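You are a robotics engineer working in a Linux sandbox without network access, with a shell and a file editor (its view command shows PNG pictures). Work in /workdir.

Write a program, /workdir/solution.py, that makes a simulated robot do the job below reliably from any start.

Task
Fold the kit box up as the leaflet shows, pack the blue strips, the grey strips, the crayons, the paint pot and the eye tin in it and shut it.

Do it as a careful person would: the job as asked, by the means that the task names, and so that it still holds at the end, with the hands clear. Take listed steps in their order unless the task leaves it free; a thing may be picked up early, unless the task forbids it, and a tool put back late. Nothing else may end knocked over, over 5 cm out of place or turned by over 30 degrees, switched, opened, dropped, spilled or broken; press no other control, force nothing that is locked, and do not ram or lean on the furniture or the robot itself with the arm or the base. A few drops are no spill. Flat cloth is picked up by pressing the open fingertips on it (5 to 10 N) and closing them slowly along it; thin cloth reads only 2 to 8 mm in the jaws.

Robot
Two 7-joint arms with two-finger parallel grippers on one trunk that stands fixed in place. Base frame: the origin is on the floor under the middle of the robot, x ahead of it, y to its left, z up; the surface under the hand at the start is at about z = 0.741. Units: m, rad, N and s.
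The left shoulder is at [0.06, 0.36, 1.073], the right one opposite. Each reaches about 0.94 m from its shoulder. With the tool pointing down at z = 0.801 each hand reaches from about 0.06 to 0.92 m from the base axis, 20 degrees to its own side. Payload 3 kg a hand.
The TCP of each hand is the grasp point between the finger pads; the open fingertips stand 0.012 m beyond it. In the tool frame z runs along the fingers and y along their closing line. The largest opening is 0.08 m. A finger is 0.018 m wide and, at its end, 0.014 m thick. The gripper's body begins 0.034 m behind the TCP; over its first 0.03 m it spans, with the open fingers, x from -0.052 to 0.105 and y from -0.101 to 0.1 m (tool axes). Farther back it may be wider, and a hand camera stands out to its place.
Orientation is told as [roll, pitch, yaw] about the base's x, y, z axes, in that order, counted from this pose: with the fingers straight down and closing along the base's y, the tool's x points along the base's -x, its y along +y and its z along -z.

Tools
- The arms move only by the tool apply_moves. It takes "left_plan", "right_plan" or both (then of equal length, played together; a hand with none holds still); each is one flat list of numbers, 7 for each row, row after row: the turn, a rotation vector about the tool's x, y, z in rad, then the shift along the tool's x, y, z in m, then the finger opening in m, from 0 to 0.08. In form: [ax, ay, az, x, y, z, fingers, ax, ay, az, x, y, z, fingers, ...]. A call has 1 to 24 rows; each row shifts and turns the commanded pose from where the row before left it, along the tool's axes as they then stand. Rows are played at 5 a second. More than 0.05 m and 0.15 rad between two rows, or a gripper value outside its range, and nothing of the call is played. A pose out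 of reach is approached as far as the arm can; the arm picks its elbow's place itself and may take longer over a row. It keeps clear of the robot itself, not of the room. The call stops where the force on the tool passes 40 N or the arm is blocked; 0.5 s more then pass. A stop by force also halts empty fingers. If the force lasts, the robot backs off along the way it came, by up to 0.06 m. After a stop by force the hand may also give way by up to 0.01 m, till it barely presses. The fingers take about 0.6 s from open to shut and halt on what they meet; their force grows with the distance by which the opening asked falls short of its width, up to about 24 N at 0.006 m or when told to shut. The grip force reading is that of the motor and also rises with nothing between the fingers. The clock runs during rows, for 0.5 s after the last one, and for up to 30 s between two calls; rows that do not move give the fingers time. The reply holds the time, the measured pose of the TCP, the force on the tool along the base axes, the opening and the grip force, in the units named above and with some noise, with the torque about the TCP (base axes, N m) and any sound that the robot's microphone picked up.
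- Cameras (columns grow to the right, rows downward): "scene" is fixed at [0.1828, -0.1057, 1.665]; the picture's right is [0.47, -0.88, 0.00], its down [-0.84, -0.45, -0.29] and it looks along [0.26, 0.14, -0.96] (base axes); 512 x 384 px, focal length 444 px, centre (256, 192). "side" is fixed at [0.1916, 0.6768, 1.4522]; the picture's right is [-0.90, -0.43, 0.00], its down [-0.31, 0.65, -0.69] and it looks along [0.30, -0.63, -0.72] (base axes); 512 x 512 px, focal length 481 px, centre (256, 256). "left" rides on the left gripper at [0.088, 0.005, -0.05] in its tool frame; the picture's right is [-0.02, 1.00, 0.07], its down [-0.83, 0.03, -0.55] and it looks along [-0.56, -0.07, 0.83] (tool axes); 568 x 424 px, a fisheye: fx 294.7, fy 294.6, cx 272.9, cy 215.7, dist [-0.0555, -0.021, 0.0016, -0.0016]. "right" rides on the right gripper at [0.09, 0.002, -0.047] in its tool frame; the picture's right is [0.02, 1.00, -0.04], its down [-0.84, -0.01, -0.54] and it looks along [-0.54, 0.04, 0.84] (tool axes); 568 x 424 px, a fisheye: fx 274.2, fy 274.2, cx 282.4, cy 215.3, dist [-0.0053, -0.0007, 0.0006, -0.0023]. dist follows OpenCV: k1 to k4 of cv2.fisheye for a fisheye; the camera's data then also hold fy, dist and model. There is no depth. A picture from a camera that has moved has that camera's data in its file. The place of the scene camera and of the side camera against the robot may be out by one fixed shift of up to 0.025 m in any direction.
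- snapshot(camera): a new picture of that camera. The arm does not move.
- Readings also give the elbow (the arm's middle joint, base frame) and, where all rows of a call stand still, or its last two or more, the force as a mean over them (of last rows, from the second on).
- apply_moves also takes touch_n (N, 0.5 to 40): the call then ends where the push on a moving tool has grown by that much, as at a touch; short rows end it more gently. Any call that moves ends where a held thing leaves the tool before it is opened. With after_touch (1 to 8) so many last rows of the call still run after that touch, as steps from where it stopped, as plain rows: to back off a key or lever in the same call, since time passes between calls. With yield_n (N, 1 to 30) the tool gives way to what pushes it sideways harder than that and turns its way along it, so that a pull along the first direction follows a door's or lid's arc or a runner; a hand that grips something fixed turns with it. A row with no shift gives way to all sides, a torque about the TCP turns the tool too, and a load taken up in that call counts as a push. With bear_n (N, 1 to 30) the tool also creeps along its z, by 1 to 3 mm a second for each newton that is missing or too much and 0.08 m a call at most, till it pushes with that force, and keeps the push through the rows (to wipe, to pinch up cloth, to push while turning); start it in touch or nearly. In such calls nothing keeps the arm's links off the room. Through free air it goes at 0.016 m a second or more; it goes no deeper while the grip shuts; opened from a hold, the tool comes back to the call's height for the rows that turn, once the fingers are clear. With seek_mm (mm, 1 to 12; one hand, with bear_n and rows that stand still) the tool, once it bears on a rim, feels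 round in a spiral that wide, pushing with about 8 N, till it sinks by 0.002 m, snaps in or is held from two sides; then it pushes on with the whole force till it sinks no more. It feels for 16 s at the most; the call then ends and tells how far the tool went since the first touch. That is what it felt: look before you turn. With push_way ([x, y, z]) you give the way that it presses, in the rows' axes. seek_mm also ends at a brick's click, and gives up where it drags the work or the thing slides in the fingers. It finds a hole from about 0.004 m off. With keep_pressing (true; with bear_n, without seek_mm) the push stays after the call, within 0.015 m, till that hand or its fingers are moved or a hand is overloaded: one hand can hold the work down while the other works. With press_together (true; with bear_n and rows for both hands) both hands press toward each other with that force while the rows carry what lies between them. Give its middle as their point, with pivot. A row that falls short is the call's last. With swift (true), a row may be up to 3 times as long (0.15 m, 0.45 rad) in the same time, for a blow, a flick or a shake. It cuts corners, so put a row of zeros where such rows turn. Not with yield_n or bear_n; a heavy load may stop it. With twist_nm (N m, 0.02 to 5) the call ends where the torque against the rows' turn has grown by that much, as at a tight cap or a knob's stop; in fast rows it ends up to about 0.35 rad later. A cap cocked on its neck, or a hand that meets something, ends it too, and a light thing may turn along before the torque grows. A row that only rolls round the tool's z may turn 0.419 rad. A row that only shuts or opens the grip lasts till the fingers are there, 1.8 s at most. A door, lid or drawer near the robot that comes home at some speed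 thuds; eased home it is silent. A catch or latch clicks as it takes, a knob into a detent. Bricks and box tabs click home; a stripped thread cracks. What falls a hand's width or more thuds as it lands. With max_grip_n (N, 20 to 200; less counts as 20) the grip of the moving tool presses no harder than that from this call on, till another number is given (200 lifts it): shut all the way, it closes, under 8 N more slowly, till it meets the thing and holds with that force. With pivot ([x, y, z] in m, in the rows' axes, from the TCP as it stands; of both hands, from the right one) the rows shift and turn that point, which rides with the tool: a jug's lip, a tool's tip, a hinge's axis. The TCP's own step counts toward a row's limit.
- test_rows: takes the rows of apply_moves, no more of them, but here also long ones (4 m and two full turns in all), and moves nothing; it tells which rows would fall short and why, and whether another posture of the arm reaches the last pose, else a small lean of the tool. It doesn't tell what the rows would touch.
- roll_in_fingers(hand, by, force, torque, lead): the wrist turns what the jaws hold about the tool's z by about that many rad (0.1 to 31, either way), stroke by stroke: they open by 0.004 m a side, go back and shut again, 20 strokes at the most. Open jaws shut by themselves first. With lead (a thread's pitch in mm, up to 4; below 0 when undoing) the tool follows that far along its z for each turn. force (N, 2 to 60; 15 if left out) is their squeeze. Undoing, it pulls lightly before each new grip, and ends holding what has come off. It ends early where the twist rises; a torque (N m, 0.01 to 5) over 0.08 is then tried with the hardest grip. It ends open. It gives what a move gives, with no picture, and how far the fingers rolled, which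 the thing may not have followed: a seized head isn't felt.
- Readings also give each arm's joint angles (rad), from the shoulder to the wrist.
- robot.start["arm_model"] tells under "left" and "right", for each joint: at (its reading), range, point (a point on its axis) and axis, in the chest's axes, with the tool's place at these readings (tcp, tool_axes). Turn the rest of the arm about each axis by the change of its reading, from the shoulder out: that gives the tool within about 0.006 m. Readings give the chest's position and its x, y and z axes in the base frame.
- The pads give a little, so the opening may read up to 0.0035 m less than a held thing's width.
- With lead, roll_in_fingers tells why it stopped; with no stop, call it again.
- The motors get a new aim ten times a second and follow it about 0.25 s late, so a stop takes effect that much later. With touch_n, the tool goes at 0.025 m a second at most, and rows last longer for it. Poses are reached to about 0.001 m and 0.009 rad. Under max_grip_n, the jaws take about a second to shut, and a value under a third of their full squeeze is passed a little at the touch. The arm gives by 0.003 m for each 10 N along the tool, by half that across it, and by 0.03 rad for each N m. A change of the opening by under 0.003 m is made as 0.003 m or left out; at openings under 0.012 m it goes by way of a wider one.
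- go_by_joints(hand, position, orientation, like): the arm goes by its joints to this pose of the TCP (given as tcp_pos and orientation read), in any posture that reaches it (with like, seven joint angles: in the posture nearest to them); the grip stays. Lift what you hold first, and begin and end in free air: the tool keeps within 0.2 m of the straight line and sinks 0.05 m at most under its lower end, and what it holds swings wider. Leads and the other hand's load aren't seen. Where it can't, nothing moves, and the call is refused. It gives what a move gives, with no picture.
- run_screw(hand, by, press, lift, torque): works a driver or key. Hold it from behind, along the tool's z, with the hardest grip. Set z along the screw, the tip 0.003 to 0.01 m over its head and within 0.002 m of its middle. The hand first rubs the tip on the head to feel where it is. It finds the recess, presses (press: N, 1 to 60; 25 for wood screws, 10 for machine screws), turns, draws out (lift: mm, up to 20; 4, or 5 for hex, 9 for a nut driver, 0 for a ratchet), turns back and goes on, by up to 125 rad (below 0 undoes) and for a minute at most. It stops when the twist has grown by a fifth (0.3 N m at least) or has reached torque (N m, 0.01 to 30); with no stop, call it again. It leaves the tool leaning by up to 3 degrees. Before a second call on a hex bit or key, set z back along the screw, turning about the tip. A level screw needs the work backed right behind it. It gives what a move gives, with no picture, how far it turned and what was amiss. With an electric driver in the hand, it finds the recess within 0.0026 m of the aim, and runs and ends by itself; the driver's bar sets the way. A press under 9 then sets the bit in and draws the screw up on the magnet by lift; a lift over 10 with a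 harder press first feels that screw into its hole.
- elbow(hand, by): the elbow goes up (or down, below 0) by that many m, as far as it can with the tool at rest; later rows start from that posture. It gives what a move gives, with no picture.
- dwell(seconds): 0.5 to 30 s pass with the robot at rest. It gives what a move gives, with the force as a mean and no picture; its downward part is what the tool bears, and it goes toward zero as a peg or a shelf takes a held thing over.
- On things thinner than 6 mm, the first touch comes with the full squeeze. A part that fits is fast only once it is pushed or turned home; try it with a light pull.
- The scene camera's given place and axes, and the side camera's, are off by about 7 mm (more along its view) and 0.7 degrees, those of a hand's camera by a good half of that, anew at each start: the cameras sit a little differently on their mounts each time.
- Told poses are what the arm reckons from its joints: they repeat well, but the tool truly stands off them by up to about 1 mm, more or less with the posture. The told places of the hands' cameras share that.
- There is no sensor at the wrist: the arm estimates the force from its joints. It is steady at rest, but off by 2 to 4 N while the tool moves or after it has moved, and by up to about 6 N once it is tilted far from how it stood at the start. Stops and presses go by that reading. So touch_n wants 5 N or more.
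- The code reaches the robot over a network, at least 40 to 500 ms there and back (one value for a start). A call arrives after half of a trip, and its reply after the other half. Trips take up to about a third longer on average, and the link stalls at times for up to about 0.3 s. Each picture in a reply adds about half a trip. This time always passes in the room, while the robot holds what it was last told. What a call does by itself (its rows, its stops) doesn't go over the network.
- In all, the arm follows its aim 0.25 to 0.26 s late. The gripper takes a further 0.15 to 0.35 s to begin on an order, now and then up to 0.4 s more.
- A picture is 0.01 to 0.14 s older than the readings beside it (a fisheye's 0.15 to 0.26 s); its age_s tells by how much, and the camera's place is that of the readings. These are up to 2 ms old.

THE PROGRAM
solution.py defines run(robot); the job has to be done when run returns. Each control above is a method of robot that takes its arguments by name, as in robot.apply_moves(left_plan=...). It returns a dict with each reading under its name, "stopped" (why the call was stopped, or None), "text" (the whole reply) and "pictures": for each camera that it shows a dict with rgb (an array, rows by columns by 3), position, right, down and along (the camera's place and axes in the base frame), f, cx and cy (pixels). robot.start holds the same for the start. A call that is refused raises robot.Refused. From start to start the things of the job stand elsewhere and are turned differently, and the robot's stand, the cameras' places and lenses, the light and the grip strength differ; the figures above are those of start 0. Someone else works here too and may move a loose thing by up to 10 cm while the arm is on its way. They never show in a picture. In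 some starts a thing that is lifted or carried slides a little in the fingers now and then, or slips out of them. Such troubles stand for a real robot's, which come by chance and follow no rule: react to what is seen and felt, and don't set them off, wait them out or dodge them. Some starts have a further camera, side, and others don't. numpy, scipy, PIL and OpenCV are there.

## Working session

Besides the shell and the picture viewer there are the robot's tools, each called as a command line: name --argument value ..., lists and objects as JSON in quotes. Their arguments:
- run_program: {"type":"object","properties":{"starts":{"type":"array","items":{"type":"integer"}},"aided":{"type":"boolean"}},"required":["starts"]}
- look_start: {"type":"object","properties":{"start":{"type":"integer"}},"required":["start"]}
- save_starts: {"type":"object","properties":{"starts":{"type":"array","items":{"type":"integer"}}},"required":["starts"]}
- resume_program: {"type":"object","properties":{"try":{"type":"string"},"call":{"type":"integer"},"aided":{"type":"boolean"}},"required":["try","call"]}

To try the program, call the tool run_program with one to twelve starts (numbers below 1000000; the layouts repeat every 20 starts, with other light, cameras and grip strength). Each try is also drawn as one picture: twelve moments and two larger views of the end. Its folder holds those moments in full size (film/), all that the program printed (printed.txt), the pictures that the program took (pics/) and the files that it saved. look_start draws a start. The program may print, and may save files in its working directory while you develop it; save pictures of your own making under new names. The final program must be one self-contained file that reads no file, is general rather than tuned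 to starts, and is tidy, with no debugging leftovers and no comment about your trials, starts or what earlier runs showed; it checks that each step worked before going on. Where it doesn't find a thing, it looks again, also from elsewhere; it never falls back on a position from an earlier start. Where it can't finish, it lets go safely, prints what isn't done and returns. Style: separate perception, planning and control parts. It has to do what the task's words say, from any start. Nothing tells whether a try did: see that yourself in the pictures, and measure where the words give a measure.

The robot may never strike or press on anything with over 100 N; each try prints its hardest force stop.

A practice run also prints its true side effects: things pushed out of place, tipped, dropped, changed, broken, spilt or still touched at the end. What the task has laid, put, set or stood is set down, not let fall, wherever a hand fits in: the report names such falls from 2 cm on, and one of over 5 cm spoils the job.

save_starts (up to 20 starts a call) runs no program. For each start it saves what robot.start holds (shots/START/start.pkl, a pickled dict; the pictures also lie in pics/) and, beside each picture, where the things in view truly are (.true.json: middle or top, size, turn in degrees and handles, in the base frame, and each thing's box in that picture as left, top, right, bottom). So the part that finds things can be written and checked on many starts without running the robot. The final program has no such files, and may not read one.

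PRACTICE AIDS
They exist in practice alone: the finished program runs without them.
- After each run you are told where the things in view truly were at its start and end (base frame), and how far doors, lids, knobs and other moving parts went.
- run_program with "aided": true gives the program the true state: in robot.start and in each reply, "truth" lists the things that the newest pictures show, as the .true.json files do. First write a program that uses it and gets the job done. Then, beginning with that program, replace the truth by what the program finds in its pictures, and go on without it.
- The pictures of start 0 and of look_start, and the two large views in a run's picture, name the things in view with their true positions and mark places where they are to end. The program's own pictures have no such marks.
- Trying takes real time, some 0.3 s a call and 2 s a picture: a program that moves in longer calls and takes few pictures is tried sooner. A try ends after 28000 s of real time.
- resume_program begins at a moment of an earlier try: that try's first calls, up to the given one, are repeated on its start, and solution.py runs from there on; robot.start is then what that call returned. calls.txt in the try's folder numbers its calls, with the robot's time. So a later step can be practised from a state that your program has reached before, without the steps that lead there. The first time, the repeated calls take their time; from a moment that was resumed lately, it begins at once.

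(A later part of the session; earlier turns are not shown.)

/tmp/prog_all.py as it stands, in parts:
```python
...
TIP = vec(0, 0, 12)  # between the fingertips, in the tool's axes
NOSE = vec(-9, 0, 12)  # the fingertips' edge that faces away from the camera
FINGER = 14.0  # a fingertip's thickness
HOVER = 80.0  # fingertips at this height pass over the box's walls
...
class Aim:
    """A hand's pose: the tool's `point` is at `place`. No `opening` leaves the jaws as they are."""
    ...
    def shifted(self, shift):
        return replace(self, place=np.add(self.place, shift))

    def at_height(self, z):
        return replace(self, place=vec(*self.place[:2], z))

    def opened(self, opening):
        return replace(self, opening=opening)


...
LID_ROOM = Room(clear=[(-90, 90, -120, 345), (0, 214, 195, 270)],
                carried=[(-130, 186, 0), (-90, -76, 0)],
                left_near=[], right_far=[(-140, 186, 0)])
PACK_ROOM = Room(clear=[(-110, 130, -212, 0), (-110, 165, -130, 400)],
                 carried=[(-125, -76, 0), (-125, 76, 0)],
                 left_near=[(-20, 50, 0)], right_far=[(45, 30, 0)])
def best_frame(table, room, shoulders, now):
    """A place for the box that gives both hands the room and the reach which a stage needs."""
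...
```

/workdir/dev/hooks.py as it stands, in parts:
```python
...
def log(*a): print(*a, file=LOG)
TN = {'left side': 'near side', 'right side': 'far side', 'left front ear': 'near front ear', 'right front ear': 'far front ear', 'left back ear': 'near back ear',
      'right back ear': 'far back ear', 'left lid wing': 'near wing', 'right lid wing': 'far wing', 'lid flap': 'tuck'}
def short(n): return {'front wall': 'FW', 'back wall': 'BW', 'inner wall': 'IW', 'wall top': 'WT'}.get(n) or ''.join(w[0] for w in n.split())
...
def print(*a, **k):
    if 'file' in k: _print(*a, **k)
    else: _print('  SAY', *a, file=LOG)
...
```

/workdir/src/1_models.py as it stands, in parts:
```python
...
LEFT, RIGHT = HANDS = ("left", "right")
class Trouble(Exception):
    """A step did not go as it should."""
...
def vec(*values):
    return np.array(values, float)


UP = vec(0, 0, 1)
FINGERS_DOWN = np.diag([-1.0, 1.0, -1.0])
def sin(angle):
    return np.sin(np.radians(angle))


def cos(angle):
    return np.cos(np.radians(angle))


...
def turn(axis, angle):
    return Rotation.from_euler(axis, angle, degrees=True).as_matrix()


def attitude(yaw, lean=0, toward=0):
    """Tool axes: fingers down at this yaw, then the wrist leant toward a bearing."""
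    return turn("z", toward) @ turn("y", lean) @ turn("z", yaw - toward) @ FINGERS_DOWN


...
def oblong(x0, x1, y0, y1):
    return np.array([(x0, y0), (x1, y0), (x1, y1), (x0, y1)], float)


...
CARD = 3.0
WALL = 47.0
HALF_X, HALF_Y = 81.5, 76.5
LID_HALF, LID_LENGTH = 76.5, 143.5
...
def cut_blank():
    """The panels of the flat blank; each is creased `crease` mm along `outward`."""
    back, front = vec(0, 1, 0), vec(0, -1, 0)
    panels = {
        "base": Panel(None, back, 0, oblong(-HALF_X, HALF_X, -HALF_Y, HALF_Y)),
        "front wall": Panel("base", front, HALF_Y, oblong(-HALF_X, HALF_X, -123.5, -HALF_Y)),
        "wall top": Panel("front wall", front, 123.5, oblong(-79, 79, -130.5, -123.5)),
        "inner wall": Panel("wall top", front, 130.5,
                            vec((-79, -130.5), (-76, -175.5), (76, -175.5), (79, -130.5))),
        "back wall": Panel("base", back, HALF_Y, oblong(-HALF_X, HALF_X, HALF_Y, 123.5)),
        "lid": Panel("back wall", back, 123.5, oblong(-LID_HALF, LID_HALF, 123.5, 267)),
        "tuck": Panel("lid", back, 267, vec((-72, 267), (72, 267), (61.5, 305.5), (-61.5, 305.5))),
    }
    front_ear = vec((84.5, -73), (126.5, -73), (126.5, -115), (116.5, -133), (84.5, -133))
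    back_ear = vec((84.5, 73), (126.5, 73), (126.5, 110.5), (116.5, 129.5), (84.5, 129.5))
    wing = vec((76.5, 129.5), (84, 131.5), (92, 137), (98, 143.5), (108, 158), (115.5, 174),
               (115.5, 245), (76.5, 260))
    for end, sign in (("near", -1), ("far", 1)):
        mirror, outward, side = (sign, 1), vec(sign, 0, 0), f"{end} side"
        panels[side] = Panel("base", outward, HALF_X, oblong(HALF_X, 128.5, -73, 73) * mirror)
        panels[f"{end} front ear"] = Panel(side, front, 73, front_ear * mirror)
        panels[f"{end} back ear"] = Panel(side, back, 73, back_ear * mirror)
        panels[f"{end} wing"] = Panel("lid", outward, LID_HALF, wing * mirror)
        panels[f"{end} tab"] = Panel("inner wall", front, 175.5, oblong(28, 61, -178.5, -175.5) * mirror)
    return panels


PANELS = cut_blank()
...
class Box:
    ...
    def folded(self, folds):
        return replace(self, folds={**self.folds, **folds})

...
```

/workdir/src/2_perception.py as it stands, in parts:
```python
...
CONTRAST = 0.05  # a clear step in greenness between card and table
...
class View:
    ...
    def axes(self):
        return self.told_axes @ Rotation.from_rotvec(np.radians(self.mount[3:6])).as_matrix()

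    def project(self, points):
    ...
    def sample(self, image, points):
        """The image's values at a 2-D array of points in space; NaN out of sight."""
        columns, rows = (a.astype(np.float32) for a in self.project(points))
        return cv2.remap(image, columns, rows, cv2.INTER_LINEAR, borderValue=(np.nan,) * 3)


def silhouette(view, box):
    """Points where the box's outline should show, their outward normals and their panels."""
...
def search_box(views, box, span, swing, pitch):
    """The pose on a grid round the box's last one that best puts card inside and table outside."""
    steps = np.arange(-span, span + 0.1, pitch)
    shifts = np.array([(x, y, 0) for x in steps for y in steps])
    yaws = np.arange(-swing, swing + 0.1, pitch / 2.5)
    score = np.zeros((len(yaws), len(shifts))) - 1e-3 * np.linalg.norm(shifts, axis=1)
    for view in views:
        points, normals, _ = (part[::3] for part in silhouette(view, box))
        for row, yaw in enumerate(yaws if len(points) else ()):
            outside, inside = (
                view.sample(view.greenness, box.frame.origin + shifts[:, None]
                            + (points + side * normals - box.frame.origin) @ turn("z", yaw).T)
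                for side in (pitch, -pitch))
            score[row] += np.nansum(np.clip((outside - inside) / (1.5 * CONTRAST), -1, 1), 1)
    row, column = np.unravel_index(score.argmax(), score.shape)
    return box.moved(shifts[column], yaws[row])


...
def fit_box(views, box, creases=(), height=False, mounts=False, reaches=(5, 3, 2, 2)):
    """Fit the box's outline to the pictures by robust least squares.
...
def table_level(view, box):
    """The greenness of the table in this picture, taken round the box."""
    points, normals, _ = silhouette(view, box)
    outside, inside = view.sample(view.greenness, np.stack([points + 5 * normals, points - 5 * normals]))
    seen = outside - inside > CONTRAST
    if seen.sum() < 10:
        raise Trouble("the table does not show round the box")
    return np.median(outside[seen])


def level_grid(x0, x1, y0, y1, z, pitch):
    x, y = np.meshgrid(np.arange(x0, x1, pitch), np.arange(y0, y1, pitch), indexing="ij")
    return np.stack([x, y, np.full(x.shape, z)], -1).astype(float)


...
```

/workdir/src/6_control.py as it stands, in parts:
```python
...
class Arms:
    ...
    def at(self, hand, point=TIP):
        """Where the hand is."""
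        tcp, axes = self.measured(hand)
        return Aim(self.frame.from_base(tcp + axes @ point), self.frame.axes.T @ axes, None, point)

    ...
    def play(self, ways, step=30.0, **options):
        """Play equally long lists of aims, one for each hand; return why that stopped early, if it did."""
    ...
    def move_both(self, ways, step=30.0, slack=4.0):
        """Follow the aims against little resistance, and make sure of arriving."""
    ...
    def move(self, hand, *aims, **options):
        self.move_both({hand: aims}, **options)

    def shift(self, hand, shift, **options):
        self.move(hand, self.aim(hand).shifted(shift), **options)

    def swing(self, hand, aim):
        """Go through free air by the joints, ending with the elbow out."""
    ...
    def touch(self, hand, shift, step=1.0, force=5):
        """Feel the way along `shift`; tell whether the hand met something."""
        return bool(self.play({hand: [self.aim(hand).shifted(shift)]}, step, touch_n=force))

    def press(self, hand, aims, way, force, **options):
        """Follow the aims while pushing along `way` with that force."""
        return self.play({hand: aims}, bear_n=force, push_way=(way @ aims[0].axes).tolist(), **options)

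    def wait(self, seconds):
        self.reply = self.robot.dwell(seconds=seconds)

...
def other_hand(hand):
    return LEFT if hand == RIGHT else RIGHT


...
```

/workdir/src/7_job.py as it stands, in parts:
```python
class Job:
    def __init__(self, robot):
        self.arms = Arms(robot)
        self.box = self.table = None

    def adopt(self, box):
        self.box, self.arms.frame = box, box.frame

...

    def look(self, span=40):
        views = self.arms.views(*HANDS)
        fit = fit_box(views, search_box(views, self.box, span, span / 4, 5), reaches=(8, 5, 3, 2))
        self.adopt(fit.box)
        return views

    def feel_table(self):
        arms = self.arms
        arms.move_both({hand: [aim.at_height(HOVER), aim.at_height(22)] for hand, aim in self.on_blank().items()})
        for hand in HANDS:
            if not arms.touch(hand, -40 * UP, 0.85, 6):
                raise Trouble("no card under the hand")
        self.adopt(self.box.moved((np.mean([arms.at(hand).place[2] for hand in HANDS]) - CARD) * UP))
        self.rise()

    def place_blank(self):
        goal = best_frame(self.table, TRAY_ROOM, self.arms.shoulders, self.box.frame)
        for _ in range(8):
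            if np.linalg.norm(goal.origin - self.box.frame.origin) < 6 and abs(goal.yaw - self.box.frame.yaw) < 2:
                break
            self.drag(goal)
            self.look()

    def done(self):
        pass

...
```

```bash
cd /workdir; for r in 031 032 033 034 036; do sed -n '/^def run/,$p' runs/$r*/solution.py | head -14; done; grep -E "^#(7[5-9]|8[0-9]|9[0-2]) " runs/030*/log.txt | cut -c1-170
```

```text
def run(robot):
    r = Rob(robot, (0.461, 0.206, 0.7413), 0.9, 92)
    L, Rr = H
    R = ori(180, 15, 0)
    for u, z, g in ((-3.5, 23, 13), (-3.5, 23, 9)):
        r.go(Rr, (52, -76.5 - u, z), R, g, step=4, tag='roll')
        log(r.last['text'])
    r.go(Rr, (52, -73, 23), R, 40)
    r.go(Rr, (52, -73, 80), R, 40)
    r.dwell(2, [Rr])
    r.snap('right'); r.snap('left'); r.snap('side')
    log(r.last['truth'])
def run(robot):
    r = Rob(robot, (0.461, 0.206, 0.7413), 0.9, 92)
    L, Rr = H
    R = ori(180, 15, 0)
    for u, z, g in ((-6, 22, 20), (-6, 18, 20), (-6, 15, 20), (-4.5, 15, 16), (-3.5, 15, 12), (-3.5, 13, 12), (-3.5, 11, 12), (-3.5, 9, 12), (-3.5, 9, 9)):
        r.go(Rr, (52, -76.5 - u, z), R, g, step=2, tag='roll')
    log(r.last['text'][-300:])
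    r.go(Rr, (52, -73, 13), R, 40)
    r.go(Rr, (52, -73, 80), R, 40)
    r.dwell(2, [Rr])
    r.snap('right'); r.snap('side')
def run(robot):
    r = Rob(robot, (0.461, 0.206, 0.7413), 0.9, 99)
    L, Rr = H
    R = ori(180, 15, 0)
    for f in (12, 16, 20, 24, 28, 30):
        r.by(Rr, [0, 0, 0], g=12, n=10, bear_n=f, push_way=[float(x) for x in -r.cmd[Rr][1][2]])
    log(r.last['text'][-900:])
    r.go(Rr, (52, -73, 20), R, 40)
    r.go(Rr, (52, -73, 80), R, 40)
    r.dwell(2, [Rr])
    r.snap('right'); r.snap('side')
def run(robot):
    r = Rob(robot, (0.461, 0.206, 0.7413), 0.9, 99)
    L, Rr = H
    R = ori(180, 15, 0)
    r.go(Rr, (40, -73, 15), R, 14)
    r.go(Rr, (40, -73, 13), R, 9)
    for f, g in ((16, 9), (20, 9), (24, 9), (28, 9), (30, 6)):
        r.by(Rr, [0, 0, 0], g=g, n=10, bear_n=f, push_way=[float(x) for x in -r.cmd[Rr][1][2]])
    log(r.last['text'][-300:])
    r.go(Rr, (40, -73, 30), R, 40)
    r.go(Rr, (40, -73, 90), R, 40)
    r.dwell(2, [Rr])
    r.snap('right'); r.snap('side')
def run(robot):
    r = Rob(robot, (0.461, 0.206, 0.7413), 0.9, 110)
    L, Rr = H
    r.unhold(L); r.by(L, [0, 0, 60])
    r.by(Rr, [0, 0, 0], g=5)
    r.by(Rr, [0, -75, 0.5], step=8, tag='slide')
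    r.by(Rr, [0, 0, 0], g=30); r.by(Rr, [0, 0, 60])
    r.snap('side'); r.truebox()
    r.path({L: [((45, 258, 90), ori(-90, 22, 90), 0)], Rr: [((-20, 0, 90), ori(90), 0)]})
    hold(r, L, (45, 256), ori(-90, 22, 90), g=0, n=30)
    flap(r, Rr, (-76.5, 186), 180, 39, 90, 160, 22, wait=3, aside=12)
    r.unhold(L)
    r.path({L: [((130, 240, 90), ori(-90), 0)], Rr: [((-60, 150, 90), ori(90, 20, -90), 0)]})
    r.truebox()
#75 snap right None | 
#76  | r [  -0.5 -196.9    7.9] F[-1.1  0.4  1.4] g61.6 | 
#77  | r [   0.1 -196.9    2.1] F[-1.2 -0.3  2.1] g61.6 | 
#78 edge | r [  -0.5 -188.9    2.1] F[-0.7 -2.   1.5] g61.6 |  | STOP row 12 (right hand): touch
#79  | r [  -1.  -189.     2.3] F[-1.7 -1.3  1. ] g61.6 | 
#80 table | r [  -1.  -190.1    0.4] F[-1.3 -1.8  0.4] g61.6 |  | STOP row 10 (right hand): touch
#81 lift | r [   1.3 -186.3   16.7] F[ -2.3 -10.9   1.3] g61.2 | fw=5 iw=8 wt=8
#82 rise | r [   7.3 -175.8   42.4] F[ 1.3 -3.4  0.2] g62.0 ERR[1.  2.6 1.4] 0.6 | fw=8 iw=21 wt=32 | box[ 1. -0.  1.] y1 t0
#83 rise | r [  21.8 -166.4   67. ] F[ 1.2 -3.3  1.9] g61.6 ERR[-1.2  1.5 -1. ] 0.4 | fw=26 iw=19 wt=44
#84 upright | r [ 41.6 -94.8  74. ] F[ 0.7 -1.2  3.9] g61.6 | fw=79 wt=51
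#85 snap side None | 
#86 roll | r [ 49.8 -75.9  69.5] F[-1.9 -2.4  2.3] g55.4 ERR[-2.2 -0.4 -0.5] 0.5 | fw=92 iw=17 rfe=105 rs=80
#87 roll | r [ 52.4 -67.2  66.6] F[-1.9 -4.6  4.8] g41.3 | iw=20 rfe=103
#88 roll | r [ 53.7 -63.9  58.7] F[-3.9 -4.6  8. ] g41.3 ERR[ 1.7 -1.4  2.7] 0.2 | iw=39 wt=46
#89 roll | r [ 54.4 -62.4  54. ] F[-6.2 -7.8 21.6] g40.6 ERR[ 2.4  0.1 10. ] 0.8 | iw=53 rfe=101 rs=82 wt=41
#90 roll | r [ 55.9 -62.6  47.5] F[-4.7 -4.4 28.1] g41.3 ERR[ 3.9  1.9 13.5] 1.5 | iw=79 rfe=98 wt=28
#91 roll | r [ 53.9 -64.7  30.6] F[-2.   1.2  6.1] g29.3 ERR[1.9 1.8 2.6] 0.7 | fw=88 iw=92 rfe=89 rs=85 wt=49
#92 roll | r [ 53.4 -69.1  28.5] F[-1.6  2.7  1. ] g20.7 | iw=107 | STOP row 2 (right hand): the held thing left the tool; the commanded pose is now the measured one
```

```bash
cd /workdir/src; python3 - <<'E'
s=open('1_models.py').read()
s=s.replace("(126.5, 110.5), (116.5, 129.5), (84.5, 129.5)","(126.5, 110), (116.5, 128), (84.5, 128)").replace("(61.5, 305.5), (-61.5, 305.5)","(60.5, 305.5), (-60.5, 305.5)").replace("oblong(-LID_HALF, LID_HALF, 123.5, 267)","oblong(-77.5, 77.5, 123.5, 267)")
open('1_models.py','w').write(s)
s=open('6_control.py').read()
s=s.replace('''    def shift(self, hand, shift, **options):''','''    def push(self, hand, aim, step=4.0):
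        """Go to an aim against card that may hold the hand short of it."""
        for _ in range(3):
            stopped = self.play({hand: [aim]}, step)
            if not stopped:
                return
            if "left the tool" not in stopped:
                raise Trouble(stopped)

    def shift(self, hand, shift, **options):''')
open('6_control.py','w').write(s)
s=open('2_perception.py').read()
s=s.replace('''def level_grid(''','''def judge_fold(views, box, name, angles):
    """The box with that fold of a crease which the pictures bear out best."""
    levels = [table_level(view, box) for view in views]

    def evidence(angle):
        total = -0.01 * abs(angle - box.fold(name))
        for view, level in zip(views, levels):
            points, normals, _ = silhouette(view, box.folded({name: angle}))
            outside, inside = view.sample(view.greenness, np.stack([points + 2.5 * normals, points - 2.5 * normals]))
            step = np.clip((outside - inside) / CONTRAST, -1, 1)
            total += np.nansum(step) - 2 * np.sum((inside > level - 0.6 * CONTRAST) & (step < 0.5))
        return total

    return box.folded({name: max(angles, key=evidence)})


def level_grid(''')
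s=s.replace('''    if seen.sum() < 10:
        raise Trouble("the table does not show round the box")
    return np.median(outside[seen])''','''    return np.median(outside[seen]) if seen.sum() >= 10 else np.nan''')
s=s.replace('''        columns, rows = (a.astype(np.float32) for a in self.project(points))
''','''        if not points.size:
            return np.zeros(points.shape[:-1] + image.shape[2:])
        columns, rows = (a.astype(np.float32) for a in self.project(points))
''')
s=s.replace("enumerate(yaws if len(points) else ())","enumerate(yaws)")
open('2_perception.py','w').write(s)
E
cat > 5_moves.py <<'E'
Flap = namedtuple("Flap", "hand root length yaw lean_aside holder overfold seconds rest")

_ON_LID = Aim((30, 256, 3), attitude(-90, 22, 90), 60)
_BY_LID_CREASE = Aim((-10, 150, 3), attitude(90, 20, -90), 60)
FLAPS = {
    "near side": Flap(RIGHT, (-HALF_X, -62), WALL, 90, 0, Aim((62, 24, 0), attitude(0), 80), 137, 20, (74, 92)),
    "far side": Flap(LEFT, (HALF_X, 62), WALL, -90, 0, Aim((-58, -24, 0), attitude(180), 80), 137, 20, (74, 92)),
    "near wing": Flap(RIGHT, (-LID_HALF, 186), 39, 90, 12, _ON_LID, 160, 3, (86, 100)),
    "far wing": Flap(LEFT, (LID_HALF, 233), 39, -90, 0, _BY_LID_CREASE, 160, 3, (86, 100)),
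    "tuck": Flap(LEFT, (30, 267), 38.5, 0, 0, _BY_LID_CREASE, 122, 0, (58, 78)),
}


class FlapPlan:
    """How a shut finger's outer face takes a flap by its rim and folds it over."""

    def __init__(self, name):
        self.flap, self.out = FLAPS[name], PANELS[name].outward
        self.root = vec(*self.flap.root, 0)
        self.axes = attitude(self.flap.yaw)
        self.point = TIP + FINGER * self.out @ self.axes

    def rim(self, angle):
        """The flap's lower outer edge, from the root."""
        length, half = self.flap.length, CARD / 2
        return (self.out * (length * cos(angle) + half * sin(angle))
                + UP * (half + length * sin(angle) - half * cos(angle)))

    def beside(self, gap, z):
        return Aim(self.root + self.out * (self.flap.length + gap) + z * UP, self.axes, 0, self.point)

    def lifting(self, touching, angles):
        return [touching.shifted(self.rim(angle) - self.rim(angles[0])) for angle in angles]

    def pushing(self, angle):
        lean = np.interp(angle, (40, 80, 135, 170), (0, 22, 22, 0))
        slope = max(angle, 90 - lean)
        below_rim = np.interp(angle, (32, 80), (6, 10)) * (self.out * cos(slope) + UP * sin(slope))
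        bearing = np.degrees(np.arctan2(self.out[1], self.out[0]))
        aside = turn("x", np.interp(angle, (50, 110), (0, self.flap.lean_aside)))
        return Aim(self.root + self.rim(angle) - below_rim, aside @ attitude(self.flap.yaw, lean, bearing),
                   0, self.point)

    def leaving(self, overfold):
        clear = replace(self.pushing(95), axes=self.axes).shifted(18 * self.out)
        return [self.pushing(angle) for angle in np.linspace(overfold, 95, 6)] + [clear, clear.at_height(HOVER)]


Ear = namedtuple("Ear", "hand yaw holder")

ON_BACK_WALL = Aim((-12, 110, 0), attitude(0), 80)
EARS = {
    "far back ear": Ear(LEFT, -90, Aim((0, -110, 0), attitude(180), 80)),
    "near back ear": Ear(RIGHT, 90, _ON_LID),
    "far front ear": Ear(RIGHT, 90, ON_BACK_WALL),
    "near front ear": Ear(RIGHT, 90, ON_BACK_WALL),
}


def ear_plan(name, side_fold, pinch):
    """Aims that sweep an ear inward, pinch it toward its side wall, and leave again."""
    across, along = PANELS[PANELS[name].parent].outward, PANELS[name].outward
    wall = HALF_X + 40 * cos(side_fold) / sin(side_fold)

    def aim(inward, beyond, z, opening):
        return Aim(across * (wall - inward) + along * (73 + beyond) + z * UP, attitude(EARS[name].yaw), opening)

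    squeezed = wall - 86 + pinch / 2
    sweep = [aim(*at, 0) for at in ((-26, 52, 23), (-10, 52, 23), (8, 46, 24), (19, 33, 29), (16, 22, 35), (12, 16, 37))]
    sweep += [aim(12, 16, 37, 50)] * 2 + [aim(12, -5, 37, 50), aim(squeezed, -30, 37, 50)]
    leave = [aim(squeezed, -30, 37, 50)] * 3 + [aim(12, -5, 37, 50), aim(12, 24, 37, 50), aim(12, 24, HOVER, 50)]
    return sweep, [aim(squeezed, -30, 37, pinch)] * 6, leave


class FrontPlan:
    """How the open right hand lifts the front wall by the inner wall's rim, and rolls that over."""
    OPENING = 62
    FIRST, SECOND = (NOSE + vec(0, side * (62 / 2 + FINGER), 0) for side in (1, -1))

    @staticmethod
    def rim(angle):
        return 55 * vec(0, 1 - cos(angle), sin(angle))

    def finger(self, point, place, yaw, roll):
        return Aim(place, turn("y", roll) @ attitude(yaw), self.OPENING, point)

    def before_rim(self, z):
        return self.finger(self.FIRST, (-45, -185, z), 87, -0.4)

    def lifting(self, start):
        """The first finger lifts the rim by friction, so that the second gets under it."""
        angles = [0] * 6 + list(np.cumsum(np.linspace(1, 2.6, 8)))
        aims = [self.finger(self.FIRST, start + self.rim(a), 87, -0.4 + 6.4 * a / angles[-1]) for a in angles]
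        aims += [self.finger(self.FIRST, aims[-1].place, yaw, 6) for yaw in (88.5, 90)]
        second = aims[-1].place + aims[-1].axes @ (self.SECOND - self.FIRST)
        aims += [self.finger(self.SECOND, second, yaw, 6) for yaw in (91.5, 93)]
        return aims + [self.finger(self.SECOND, second + self.rim(a) - self.rim(angles[-1]), 93 + k, 6 - k)
                       for k, a in enumerate((17, 20, 23, 26))]

    def raising(self):
        middle = TIP - vec(0, (self.OPENING + FINGER) / 2, 0)
        return [self.finger(middle, (42, -HALF_Y - out - 9 * abs(sin(yaw)) - 7 * abs(cos(yaw)), z), yaw, 0)
                for out, z, yaw in ((86, 27, 100), (78, 41, 110), (66, 55, 125), (48, 68, 150), (35, 74, 165),
                                    (22, 77, 180), (-5, 77, 180), (-26, 73, 180))]

    @staticmethod
    def astride(x, y, z, opening):
        return Aim((x, y, z), attitude(180, 15), opening)

    def rolling(self):
        return [self.astride(52, *at) for at in ((-75.5, 70, 56), (-66.5, 66, 42), (-62.5, 56, 42), (-62.5, 44, 42),
                                                 (-64.5, 34, 42), (-66.5, 28, 30), (-70.5, 24, 20), (-70.5, 16, 20))]


def on_front_wall(z, opening):
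    return Aim((0, -73, z), attitude(180), opening)


def behind_lid(y, z, lean, x=0):
    return Aim((x, y, z), attitude(-90, lean, 90), 66, NOSE)


def tipped(aim, angle):
    """An aim that moves with the tray as that tips forward over its front edge."""
    edge = vec(0, -78, 0)
    return replace(aim, place=edge + turn("x", angle) @ (aim.place - edge), axes=turn("x", angle) @ aim.axes)


def under_lid(tip, slope, lean, x=0):
    """The left fingertips far out under the lid, which rises at `slope` from the tipped tray."""
    _, y, z = tipped(behind_lid(HALF_Y, CARD / 2, 0), tip).place
    return behind_lid(y + 165 * cos(slope), z + 165 * sin(slope), lean, x)


def on_lid(fold, distance, above=CARD / 2):
    """y and z of a point of the lid, with the back wall upright."""
    return (HALF_Y - distance * sin(fold) + above * cos(fold),
            WALL + CARD / 2 + distance * cos(fold) + above * sin(fold))


def astride_lid(fold, yaw=0, roll=8):
    """The left hand with one finger on the lid and, at yaw 0, the other behind the back wall."""
    return Aim((-22 - 7 * sin(yaw), *on_lid(fold, 66 - 7 * cos(yaw))),
               turn("x", fold - 90) @ turn("z", yaw) @ turn("x", -roll) @ FINGERS_DOWN, 66, TIP - vec(0, 33, 0))


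def against_tuck(lid_fold, tuck_fold):
    """The right fingertips on the tuck's outer face."""
    slope, distance = tuck_fold + lid_fold - 90, np.interp(tuck_fold, (55, 108), (31, 26))
    y, z = on_lid(lid_fold, LID_LENGTH, 0)
    place = (-15, y + 2 - distance * cos(slope) - CARD / 2 * sin(slope), z - distance * sin(slope) + CARD / 2 * cos(slope))
    return Aim(place, attitude(90, 33, -90), 60, NOSE)


E
python3 - <<'E'
s=open('7_job.py').read()
a=s.index("    def look(self"); b=s.index("    def feel_table")
s=s[:a]+'''    def look(self, creases=(), span=15, unsure={}):
        views = self.arms.views(*HANDS)
        box = search_box(views, self.box, span, span / 3, 5)
        if unsure:
            box = fit_box(views, box, reaches=(8, 4)).box
        for name, angles in unsure.items():
            box = judge_fold(views, box, name, angles)
        fit = fit_box(views, box, creases, reaches=(8, 5, 3, 2))
        self.adopt(fit.box)
        return views

'''+s[b:]
s=s.replace("            self.look()\n","            self.look(span=40)\n")
a=s.index("    def done(self")
s=s[:a]+'''    def take_places(self, aims):
        """Bring each hand, from its own end of the box, to where it waits beside its aim."""
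        arms, waits, retreats = self.arms, {}, {}
        self.release()
        for hand, side in zip(HANDS, (1, -1)):
            now, (x, y, _) = arms.aim(hand), aims[hand].place
            waits[hand] = Aim((x / 2, y + 110 * side, 125), aims[hand].axes)
            back = side * max(side * (waits[hand].place[1] - now.place[1]), 0)
            retreats[hand] = [now.at_height(125), now.at_height(125).shifted((0, back, 0)).opened(80)]
        arms.move_both(retreats)
        for hand in HANDS:
            arms.swing(hand, waits[hand])
        self.waits = waits

    def hold(self, hand, aim):
        arms = self.arms
        arms.move(hand, aim.shifted(HOVER * UP), aim.shifted(8 * UP))
        if not arms.touch(hand, -11 * UP, 0.8, 6):
            raise Trouble("no card under the hand")
        self.holder = hand
        arms.press(hand, [arms.aim(hand)] * 6, -UP, 29, keep_pressing=True)

    def release(self):
        if self.holder:
            self.arms.shift(self.holder, 30 * UP, step=8)
            self.holder = None

    def step_back(self, hand):
        arms = self.arms
        arms.move(hand, arms.aim(hand).at_height(HOVER + 10), self.waits[hand].opened(80))

    def lift_flap(self, plan):
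        arms, hand, out = self.arms, plan.flap.hand, plan.out
        arms.move(hand, plan.beside(6, HOVER), plan.beside(6, 8))
        arms.move(hand, plan.beside(6, 1.4), step=2)
        if not arms.touch(hand, -16 * out):
            raise Trouble("no rim")
        arms.shift(hand, out)
        arms.touch(hand, -4.4 * UP, 0.4)
        low = arms.at(hand, plan.point)
        arms.press(hand, plan.lifting(low, [0] * 6 + [2, 6, 12, 19, 26, 33]), -out, 12)
        arms.move(hand, low.shifted(8 * out + 18 * UP), low.shifted(8 * out + 4 * UP), step=5)
        arms.move(hand, low.shifted(3 * out + UP), step=2)
        arms.touch(hand, -14 * out)
        touching = arms.at(hand, plan.point)
        arms.press(hand, plan.lifting(touching, [10] * 4 + [12, 16, 21, 26, 31, 36]), -out, 12)
        plan.root = vec(*(touching.place - plan.rim(10))[:2], low.place[2])
        offset = arms.at(hand, plan.point).place - plan.pushing(36).place
        arms.move(hand, *(plan.pushing(a).shifted(offset * np.interp(a, (45, 90), (1, 0))) for a in np.linspace(40, 100, 10)))

    def fold_flap(self, name):
        arms, plan = self.arms, FlapPlan(name)
        flap, hand = plan.flap, plan.flap.hand
        self.take_places({hand: plan.beside(0, 0), other_hand(hand): flap.holder})
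        self.look()
        self.hold(other_hand(hand), flap.holder)
        self.lift_flap(plan)
        arms.move(hand, *(plan.pushing(a) for a in np.linspace(105, flap.overfold, 12)))
        if flap.seconds:
            arms.wait(flap.seconds)
        arms.move(hand, *plan.leaving(flap.overfold))
        self.step_back(hand)
        self.adopt(self.box.folded({name: np.mean(flap.rest)}))
        self.look([name], unsure={name: range(0, 125, 6)})
        if self.box.fold(name) < flap.rest[0] - 10:
            raise Trouble(f"the {name} is not up")

    def fold_ear(self, name):
        arms, ear, side = self.arms, EARS[name], PANELS[name].parent
        self.take_places({ear.hand: ear_plan(name, 80, 16)[0][0], other_hand(ear.hand): ear.holder})
        self.hold(other_hand(ear.hand), ear.holder)
        self.look([side])
        sweep, pinch, leave = ear_plan(name, self.box.fold(side), 16)
        arms.move(ear.hand, sweep[0].at_height(HOVER), sweep[0])
        arms.move(ear.hand, *sweep, step=7)
        arms.move(ear.hand, *pinch)
        arms.move(ear.hand, *leave, step=15)
        self.step_back(ear.hand)
        self.adopt(self.box.folded({name: 88}))
        self.look([side], unsure={name: (0, 15, 30, 45, 88)})

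    def fold_front(self):
        arms, plan, inward = self.arms, FrontPlan(), vec(0, 1, 0)
        self.take_places({RIGHT: Aim((0, -60, 0), attitude(90)), LEFT: ON_BACK_WALL})
        self.hold(LEFT, ON_BACK_WALL)
        self.look()
        arms.move(RIGHT, plan.before_rim(HOVER), plan.before_rim(8))
        arms.move(RIGHT, plan.before_rim(1.4), step=2)
        if not arms.touch(RIGHT, 16 * inward):
            raise Trouble("no rim")
        arms.shift(RIGHT, -inward)
        arms.touch(RIGHT, -4.4 * UP, 0.4)
        arms.press(RIGHT, plan.lifting(arms.at(RIGHT, plan.FIRST).place), inward, 12)
        raising = plan.raising()
        for aims in (raising[:2], raising[2:4], raising[4:]):
            arms.move(RIGHT, *aims, step=5)
        arms.views(*HANDS)
        for aim in plan.rolling():
            arms.push(RIGHT, aim)

    def latch(self):
        arms, plan = self.arms, FrontPlan()
        arms.push(RIGHT, plan.astride(40, -73, 15, 14))
        arms.push(RIGHT, plan.astride(40, -73, 13, 9))
        for _ in range(3):
            now = arms.at(RIGHT)
            arms.press(RIGHT, [now.opened(6)] * 10 + [now.opened(12)] * 14, -UP, 30)
            if "click" in arms.reply["text"]:
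                break
        arms.move(RIGHT, plan.astride(40, -73, 20, 30), plan.astride(40, -73, HOVER, 30), step=8)
        self.adopt(self.box.folded(dict.fromkeys(("front wall", "wall top", "inner wall", "near side", "far side", "near front ear", "far front ear"), 90)))

    def grip_tray(self):
        self.take_places({RIGHT: on_front_wall(0, 40), LEFT: Aim((0, 260, 0), attitude(-90))})
        self.look(["front wall"], unsure={"front wall": range(0, 91, 10)})
        self.arms.move(RIGHT, on_front_wall(HOVER, 40), on_front_wall(20, 40))
        self.arms.move(RIGHT, on_front_wall(20, 7))

    def carry_tray(self, room):
        goal = best_frame(self.table, room, self.arms.shoulders, self.box.frame)
        self.adopt(replace(self.box, frame=goal))
        self.arms.move(RIGHT, on_front_wall(20.5, 7), step=8)

    def let_go_of_tray(self):
        self.arms.move(RIGHT, on_front_wall(19.5, None))
        self.arms.move(RIGHT, on_front_wall(19.5, 40))
        self.arms.move(RIGHT, on_front_wall(HOVER, 40))

    def bring_lid_near(self):
        self.grip_tray()
        self.carry_tray(LID_ROOM)
        self.let_go_of_tray()

    def raise_back_wall(self):
        arms = self.arms
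        self.grip_tray()
        self.carry_tray(PACK_ROOM)
        arms.move(LEFT, behind_lid(320, 120, 65))
        gripping = on_front_wall(20, 6)
        arms.move(RIGHT, *(tipped(gripping, tip) for tip in np.linspace(2, 30, 12)))
        arms.move(LEFT, under_lid(30, 15, 65), step=15)
        shares = np.linspace(0, 1, 13)
        arms.move_both({RIGHT: [tipped(gripping, 30 - 30 * k) for k in shares],
                        LEFT: [under_lid(30 - 30 * k, 18 + 37 * k, 65 - 10 * k) for k in shares]})
        arms.move(LEFT, under_lid(0, 62, 55), under_lid(0, 72, 55), behind_lid(112, 120, 55), behind_lid(100, 90, 52),
                  behind_lid(88, 68, 45), behind_lid(76, 60, 40), step=8)
        arms.wait(15)
        arms.move(LEFT, behind_lid(100, 90, 52), behind_lid(127, 158, 55), *(under_lid(0, a, 58) for a in (60, 48, 36)),
                  behind_lid(280, 110, 55), step=15)
        self.let_go_of_tray()
        self.adopt(self.box.folded({"back wall": 40}))
        arms.swing(RIGHT, Aim((0, -130, 150), attitude(90)))
        self.look(["back wall", "lid"], unsure={"back wall": range(0, 91, 4)})

    def pack(self):
        pass

    def shut(self):
        arms = self.arms
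        backstop = Aim((0, -78.5, 41), attitude(90, 40, -90), 70, NOSE)
        arms.move(RIGHT, backstop.shifted((0, -12, 70)), backstop.shifted((0, -12, 0)), backstop)
        arms.move(LEFT, behind_lid(280, 80, 55, 18), under_lid(0, 26, 55, 18))
        closing = [behind_lid(*on_lid(fold, distance), np.interp(fold, (10, 45, 70), (48, 40, 20)), 18)
                   for fold, distance in ((8, 35), (16, 36), (25, 37), (33, 39), (40, 42), (46, 46), (52, 52), (58, 60), (64, 68), (70, 75))]
        arms.move(LEFT, *(under_lid(0, a, 55, 18) for a in (36, 48, 60, 72)), behind_lid(112, 120, 55, 18),
                  behind_lid(98, 88, 52, 18), closing[0], step=12)
        arms.move(LEFT, *closing[1:], step=4)
        arms.move(LEFT, *(astride_lid(70, yaw, -7) for yaw in np.linspace(-90, 0, 14)), astride_lid(70))
        arms.move(RIGHT, backstop.shifted((-15, -36, 9)), against_tuck(70, 35).shifted((0, -18, 15)), against_tuck(70, 35))
        arms.move(RIGHT, *(against_tuck(70, fold) for fold in (50, 60, 70, 80, 90, 100, 108)))
        tucked = against_tuck(72.5, 108)
        arms.move_both({RIGHT: [tucked], LEFT: [astride_lid(72.5)]})
        arms.move(LEFT, astride_lid(77.5), step=2)
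        arms.move_both({RIGHT: [tucked.shifted((0, -8, 0))], LEFT: [astride_lid(80)]}, step=3)
        arms.move_both({RIGHT: [tucked.shifted((0, -40, 10))], LEFT: [astride_lid(85)]}, step=10)
        arms.move(LEFT, astride_lid(88.5), step=2)
        arms.wait(20)
        arms.shift(LEFT, (0, 4, 60), step=3)
        self.adopt(self.box.folded({"back wall": 89, "lid": 91, "tuck": 90}))
        self.take_places({LEFT: Aim((0, 50, 0), attitude(-90)), RIGHT: Aim((0, -30, 0), attitude(90))})
        self.look(["back wall", "lid"])

    def steps(self):
        def call(name, f, *a):
            def g(): f(*a)
            g.__name__ = name.replace(" ", "_")
            return g
        return [self.survey, self.place_blank, *(call(n, self.fold_flap, n) for n in ("near side", "far side")),
                *(call(n, self.fold_ear, n) for n in EARS), self.fold_front, self.latch, self.bring_lid_near,
                *(call(n, self.fold_flap, n) for n in ("near wing", "far wing", "tuck")), self.raise_back_wall, self.pack, self.shut]


def run(robot):
    job = Job(robot)
    for step in job.steps():
        step()
'''
s=s.replace("self.box = self.table = None","self.box = self.table = self.holder = self.waits = None")
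open('7_job.py','w').write(s)
E
cd ../dev; python3 - <<'E'
from prog import *
p=FrontPlan(); print(p.before_rim(1).axes@p.FIRST, p.raising()[-1].axes@p.raising()[-1].point)
for n in FLAPS: f=FlapPlan(n); print(n,f.point,f.pushing(90).place)
E
cd ..; ./mk
```

```text
[-44.38  11.34 -12.31] [  0.  38. -12.]
near side [ 0. 14. 12.] [-83.  -62.   38.5]
far side [-0. 14. 12.] [83.  62.  38.5]
near wing [ 0. 14. 12.] [-78.  186.   30.5]
far wing [-0. 14. 12.] [ 78.  233.   30.5]
tuck [ 0. 14. 12.] [ 30.  268.5  30. ]
```

run_program --starts '[8,11]' --aided true

```text
start 8: the program ran to its end; ended at 176 s after 71 calls; force stops 0; side effects: kit box is still touched; kit box back is still touched; picture: runs/047_start8/film.png
truly, at the start (base frame, m): kit box middle [0.477, 0.191, 0.742], turned 21.0 degrees; blue strips middle [0.613, -0.076, 0.757], turned 99.0 degrees; kit box inside top [0.476, 0.192, 0.744], turned 21.0 degrees; grey strips middle [0.556, -0.108, 0.757], turned 95.0 degrees; crayons middle [0.431, -0.088, 0.757], turned 98.0 degrees; paint pot middle [0.478, -0.015, 0.766], turned -66.0 degrees; eye tin middle [0.502, -0.148, 0.76], turned 137.0 degrees; box leaflet middle [0.79, 0.209, 0.873], turned -98.0 degrees; kit box right side middle [0.575, 0.229, 0.742], turned to 0.0 degrees (shut 90.0, open 0.0); kit box right front ear middle [0.612, 0.134, 0.742], turned to -0.0 degrees (shut 90.0, open 0.0); kit box right back ear middle [0.538, 0.322, 0.742], turned to 0.0 degrees (shut 90.0, open 0.0); kit box front wall middle [0.514, 0.097, 0.742], turned to -0.0 degrees (shut 90.0, open 0.0); kit box wall top middle [0.523, 0.072, 0.742], turned to -0.0 degrees (shut 90.0, open 0.0); kit box back wall middle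 [0.44, 0.284, 0.742], turned to -0.0 degrees (shut 90.0, open 0.0); kit box inner wall middle [0.533, 0.048, 0.742], turned to 0.0 degrees (shut 90.0, open 0.0); kit box right lid wing middle [0.493, 0.41, 0.742], turned to 0.0 degrees (shut 90.0, open 0.0)
truly, at the end (base frame, m): kit box middle [0.47, 0.228, 0.742], turned 1.0 degrees; blue strips middle [0.613, -0.076, 0.757], turned 99.0 degrees; kit box inside top [0.47, 0.229, 0.744], turned 1.0 degrees; grey strips middle [0.556, -0.108, 0.757], turned 95.0 degrees; crayons middle [0.431, -0.088, 0.757], turned 98.0 degrees; paint pot middle [0.478, -0.015, 0.766], turned -66.0 degrees; eye tin middle [0.502, -0.148, 0.76], turned 137.0 degrees; kit box right side middle [0.575, 0.229, 0.742], turned to 0.0 degrees (shut 90.0, open 0.0); kit box right back ear middle [0.573, 0.329, 0.742], turned to 0.0 degrees (shut 90.0, open 0.0); kit box back wall middle [0.468, 0.328, 0.742], turned to 0.0 degrees (shut 90.0, open 0.0); kit box right front ear middle [0.576, 0.127, 0.742], turned to 0.0 degrees (shut 90.0, open 0.0); kit box front wall middle [0.471, 0.127, 0.742], turned to -0.0 degrees (shut 90.0, open 0.0); kit box inner wall middle [0.471, 0.074, 0.742], turned to -0.0 degrees (shut 90.0, open 0.0); kit box left front ear middle [0.366, 0.124, 0.742], turned to 0.0 degrees (shut 90.0, open 0.0); kit box wall top middle [0.471, 0.1, 0.742], turned to 0.0 degrees (shut 90.0, open 0.0); kit box left side middle [0.364, 0.226, 0.742], turned to 0.0 degrees (shut 90.0, open 0.0)
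truly, parts that move: kit box right side turns from 90 (shut) to 0 (open) degrees: 0 at the start, 0 to 0 on the way, 0 at the end; kit box right front ear turns from 90 (shut) to 0 (open) degrees: -0 at the start, -0 to -0 on the way, 0 at the end; kit box right back ear turns from 90 (shut) to 0 (open) degrees: 0 at the start, 0 to 0 on the way, 0 at the end; kit box front wall turns from 90 (shut) to 0 (open) degrees: -0 at the start, -0 to -0 on the way, -0 at the end; kit box wall top turns from 90 (shut) to 0 (open) degrees: -0 at the start, -0 to -0 on the way, 0 at the end; kit box back wall turns from 90 (shut) to 0 (open) degrees: -0 at the start, -0 to -0 on the way, 0 at the end; kit box inner wall turns from 90 (shut) to 0 (open) degrees: 0 at the start, 0 to 0 on the way, -0 at the end; kit box right lid wing turns from 90 (shut) to 0 (open) degrees: 0 at the start, 0 to 0 on the way, 0 at the end
FAILED near_side the near side is not up

start 11: the program ran to its end; ended at 175 s after 69 calls; force stops 0; side effects: kit box is still touched; kit box back is still touched; picture: runs/047_start11/film.png
truly, at the start (base frame, m): kit box middle [0.522, 0.119, 0.748], turned -11.0 degrees; blue strips middle [0.477, -0.178, 0.763], turned 111.0 degrees; kit box inside top [0.523, 0.12, 0.749], turned -11.0 degrees; grey strips middle [0.546, -0.16, 0.763], turned 87.0 degrees; crayons middle [0.347, -0.171, 0.763], turned 78.0 degrees; paint pot middle [0.415, -0.11, 0.773], turned 67.0 degrees; eye tin middle [0.415, -0.187, 0.766], turned 105.0 degrees; box leaflet middle [0.775, 0.121, 0.879], turned -102.0 degrees; kit box right back ear middle [0.644, 0.197, 0.748], turned to 0.0 degrees (shut 90.0, open 0.0); kit box right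 side middle [0.626, 0.099, 0.748], turned to 0.0 degrees (shut 90.0, open 0.0); kit box back wall middle [0.541, 0.217, 0.748], turned to -0.0 degrees (shut 90.0, open 0.0); kit box right lid wing middle [0.652, 0.296, 0.748], turned to 0.0 degrees (shut 90.0, open 0.0); kit box lid middle [0.558, 0.311, 0.748], turned to 0.0 degrees (shut 90.0, open 0.0); kit box right front ear middle [0.607, -0.001, 0.748], turned to -0.0 degrees (shut 90.0, open 0.0); kit box front wall middle [0.504, 0.02, 0.748], turned to -0.0 degrees (shut 90.0, open 0.0); kit box left back ear middle [0.437, 0.236, 0.748], turned to 0.0 degrees (shut 90.0, open 0.0)
truly, at the end (base frame, m): kit box middle [0.455, 0.144, 0.748], turned 0.0 degrees; blue strips middle [0.477, -0.178, 0.763], turned 111.0 degrees; kit box inside top [0.455, 0.145, 0.749], turned 0.0 degrees; grey strips middle [0.546, -0.16, 0.763], turned 87.0 degrees; crayons middle [0.347, -0.171, 0.763], turned 78.0 degrees; paint pot middle [0.415, -0.11, 0.773], turned 67.0 degrees; eye tin middle [0.415, -0.187, 0.766], turned 105.0 degrees; kit box right side middle [0.56, 0.143, 0.748], turned to 0.0 degrees (shut 90.0, open 0.0); kit box right back ear middle [0.56, 0.243, 0.748], turned to 0.0 degrees (shut 90.0, open 0.0); kit box back wall middle [0.455, 0.244, 0.748], turned to 0.0 degrees (shut 90.0, open 0.0); kit box right front ear middle [0.56, 0.041, 0.748], turned to 0.0 degrees (shut 90.0, open 0.0); kit box front wall middle [0.455, 0.043, 0.748], turned to -0.0 degrees (shut 90.0, open 0.0); kit box inner wall middle [0.455, -0.01, 0.748], turned to -0.0 degrees (shut 90.0, open 0.0); kit box wall top middle [0.455, 0.016, 0.748], turned to 0.0 degrees (shut 90.0, open 0.0); kit box left front ear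 middle [0.35, 0.041, 0.748], turned to 0.0 degrees (shut 90.0, open 0.0); kit box left side middle [0.35, 0.144, 0.748], turned to -0.0 degrees (shut 90.0, open 0.0)
truly, parts that move: kit box right back ear turns from 90 (shut) to 0 (open) degrees: 0 at the start, 0 to 0 on the way, 0 at the end; kit box right side turns from 90 (shut) to 0 (open) degrees: 0 at the start, 0 to 0 on the way, 0 at the end; kit box back wall turns from 90 (shut) to 0 (open) degrees: -0 at the start, -0 to -0 on the way, 0 at the end; kit box right lid wing turns from 90 (shut) to 0 (open) degrees: 0 at the start, 0 to 0 on the way, 0 at the end; kit box lid turns from 90 (shut) to 0 (open) degrees: 0 at the start, 0 to 0 on the way, 0 at the end; kit box right front ear turns from 90 (shut) to 0 (open) degrees: -0 at the start, -0 to -0 on the way, 0 at the end; kit box front wall turns from 90 (shut) to 0 (open) degrees: -0 at the start, -0 to -0 on the way, -0 at the end; kit box left back ear turns from 90 (shut) to 0 (open) degrees: 0 at the start, 0 to 0 on the way, 0 at the end
FAILED near_side the near side is not up
```

```bash
cd /workdir; ./lg -2 '==|FIT.*~|GOAL|STOP|REFUSED|FAIL|Error|SND' | cut -c1-200
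```

```text
047_start11
== 0 survey call 0 t=0.0
== 1 place_blank call 26 t=68.9
  GOAL [455.  145.  746.8] 0 edge 268 0.1
== 2 near_side call 42 t=106.7
  FIT#69 [455.2 144.6 746.8] y-0.0 n263 0.95 err[-0.2 -0.6 -0.3] 0.0 ns=-1~0.7(-0)
FAILED the near side is not up
== end 69 174.8 {}
047_start8
== 0 survey call 0 t=0.0
== 1 place_blank call 26 t=61.5
  GOAL [465.  230.  740.7] 0 edge 292 -0.02
== 2 near_side call 43 t=101.3
  FIT#71 [468.9 227.9 740.7] y0.8 n282 0.92 err[ 1.1  0.1 -0.2] 0.2 ns=-1~0.8(0)
FAILED the near side is not up
== end 71 175.3 {}
```

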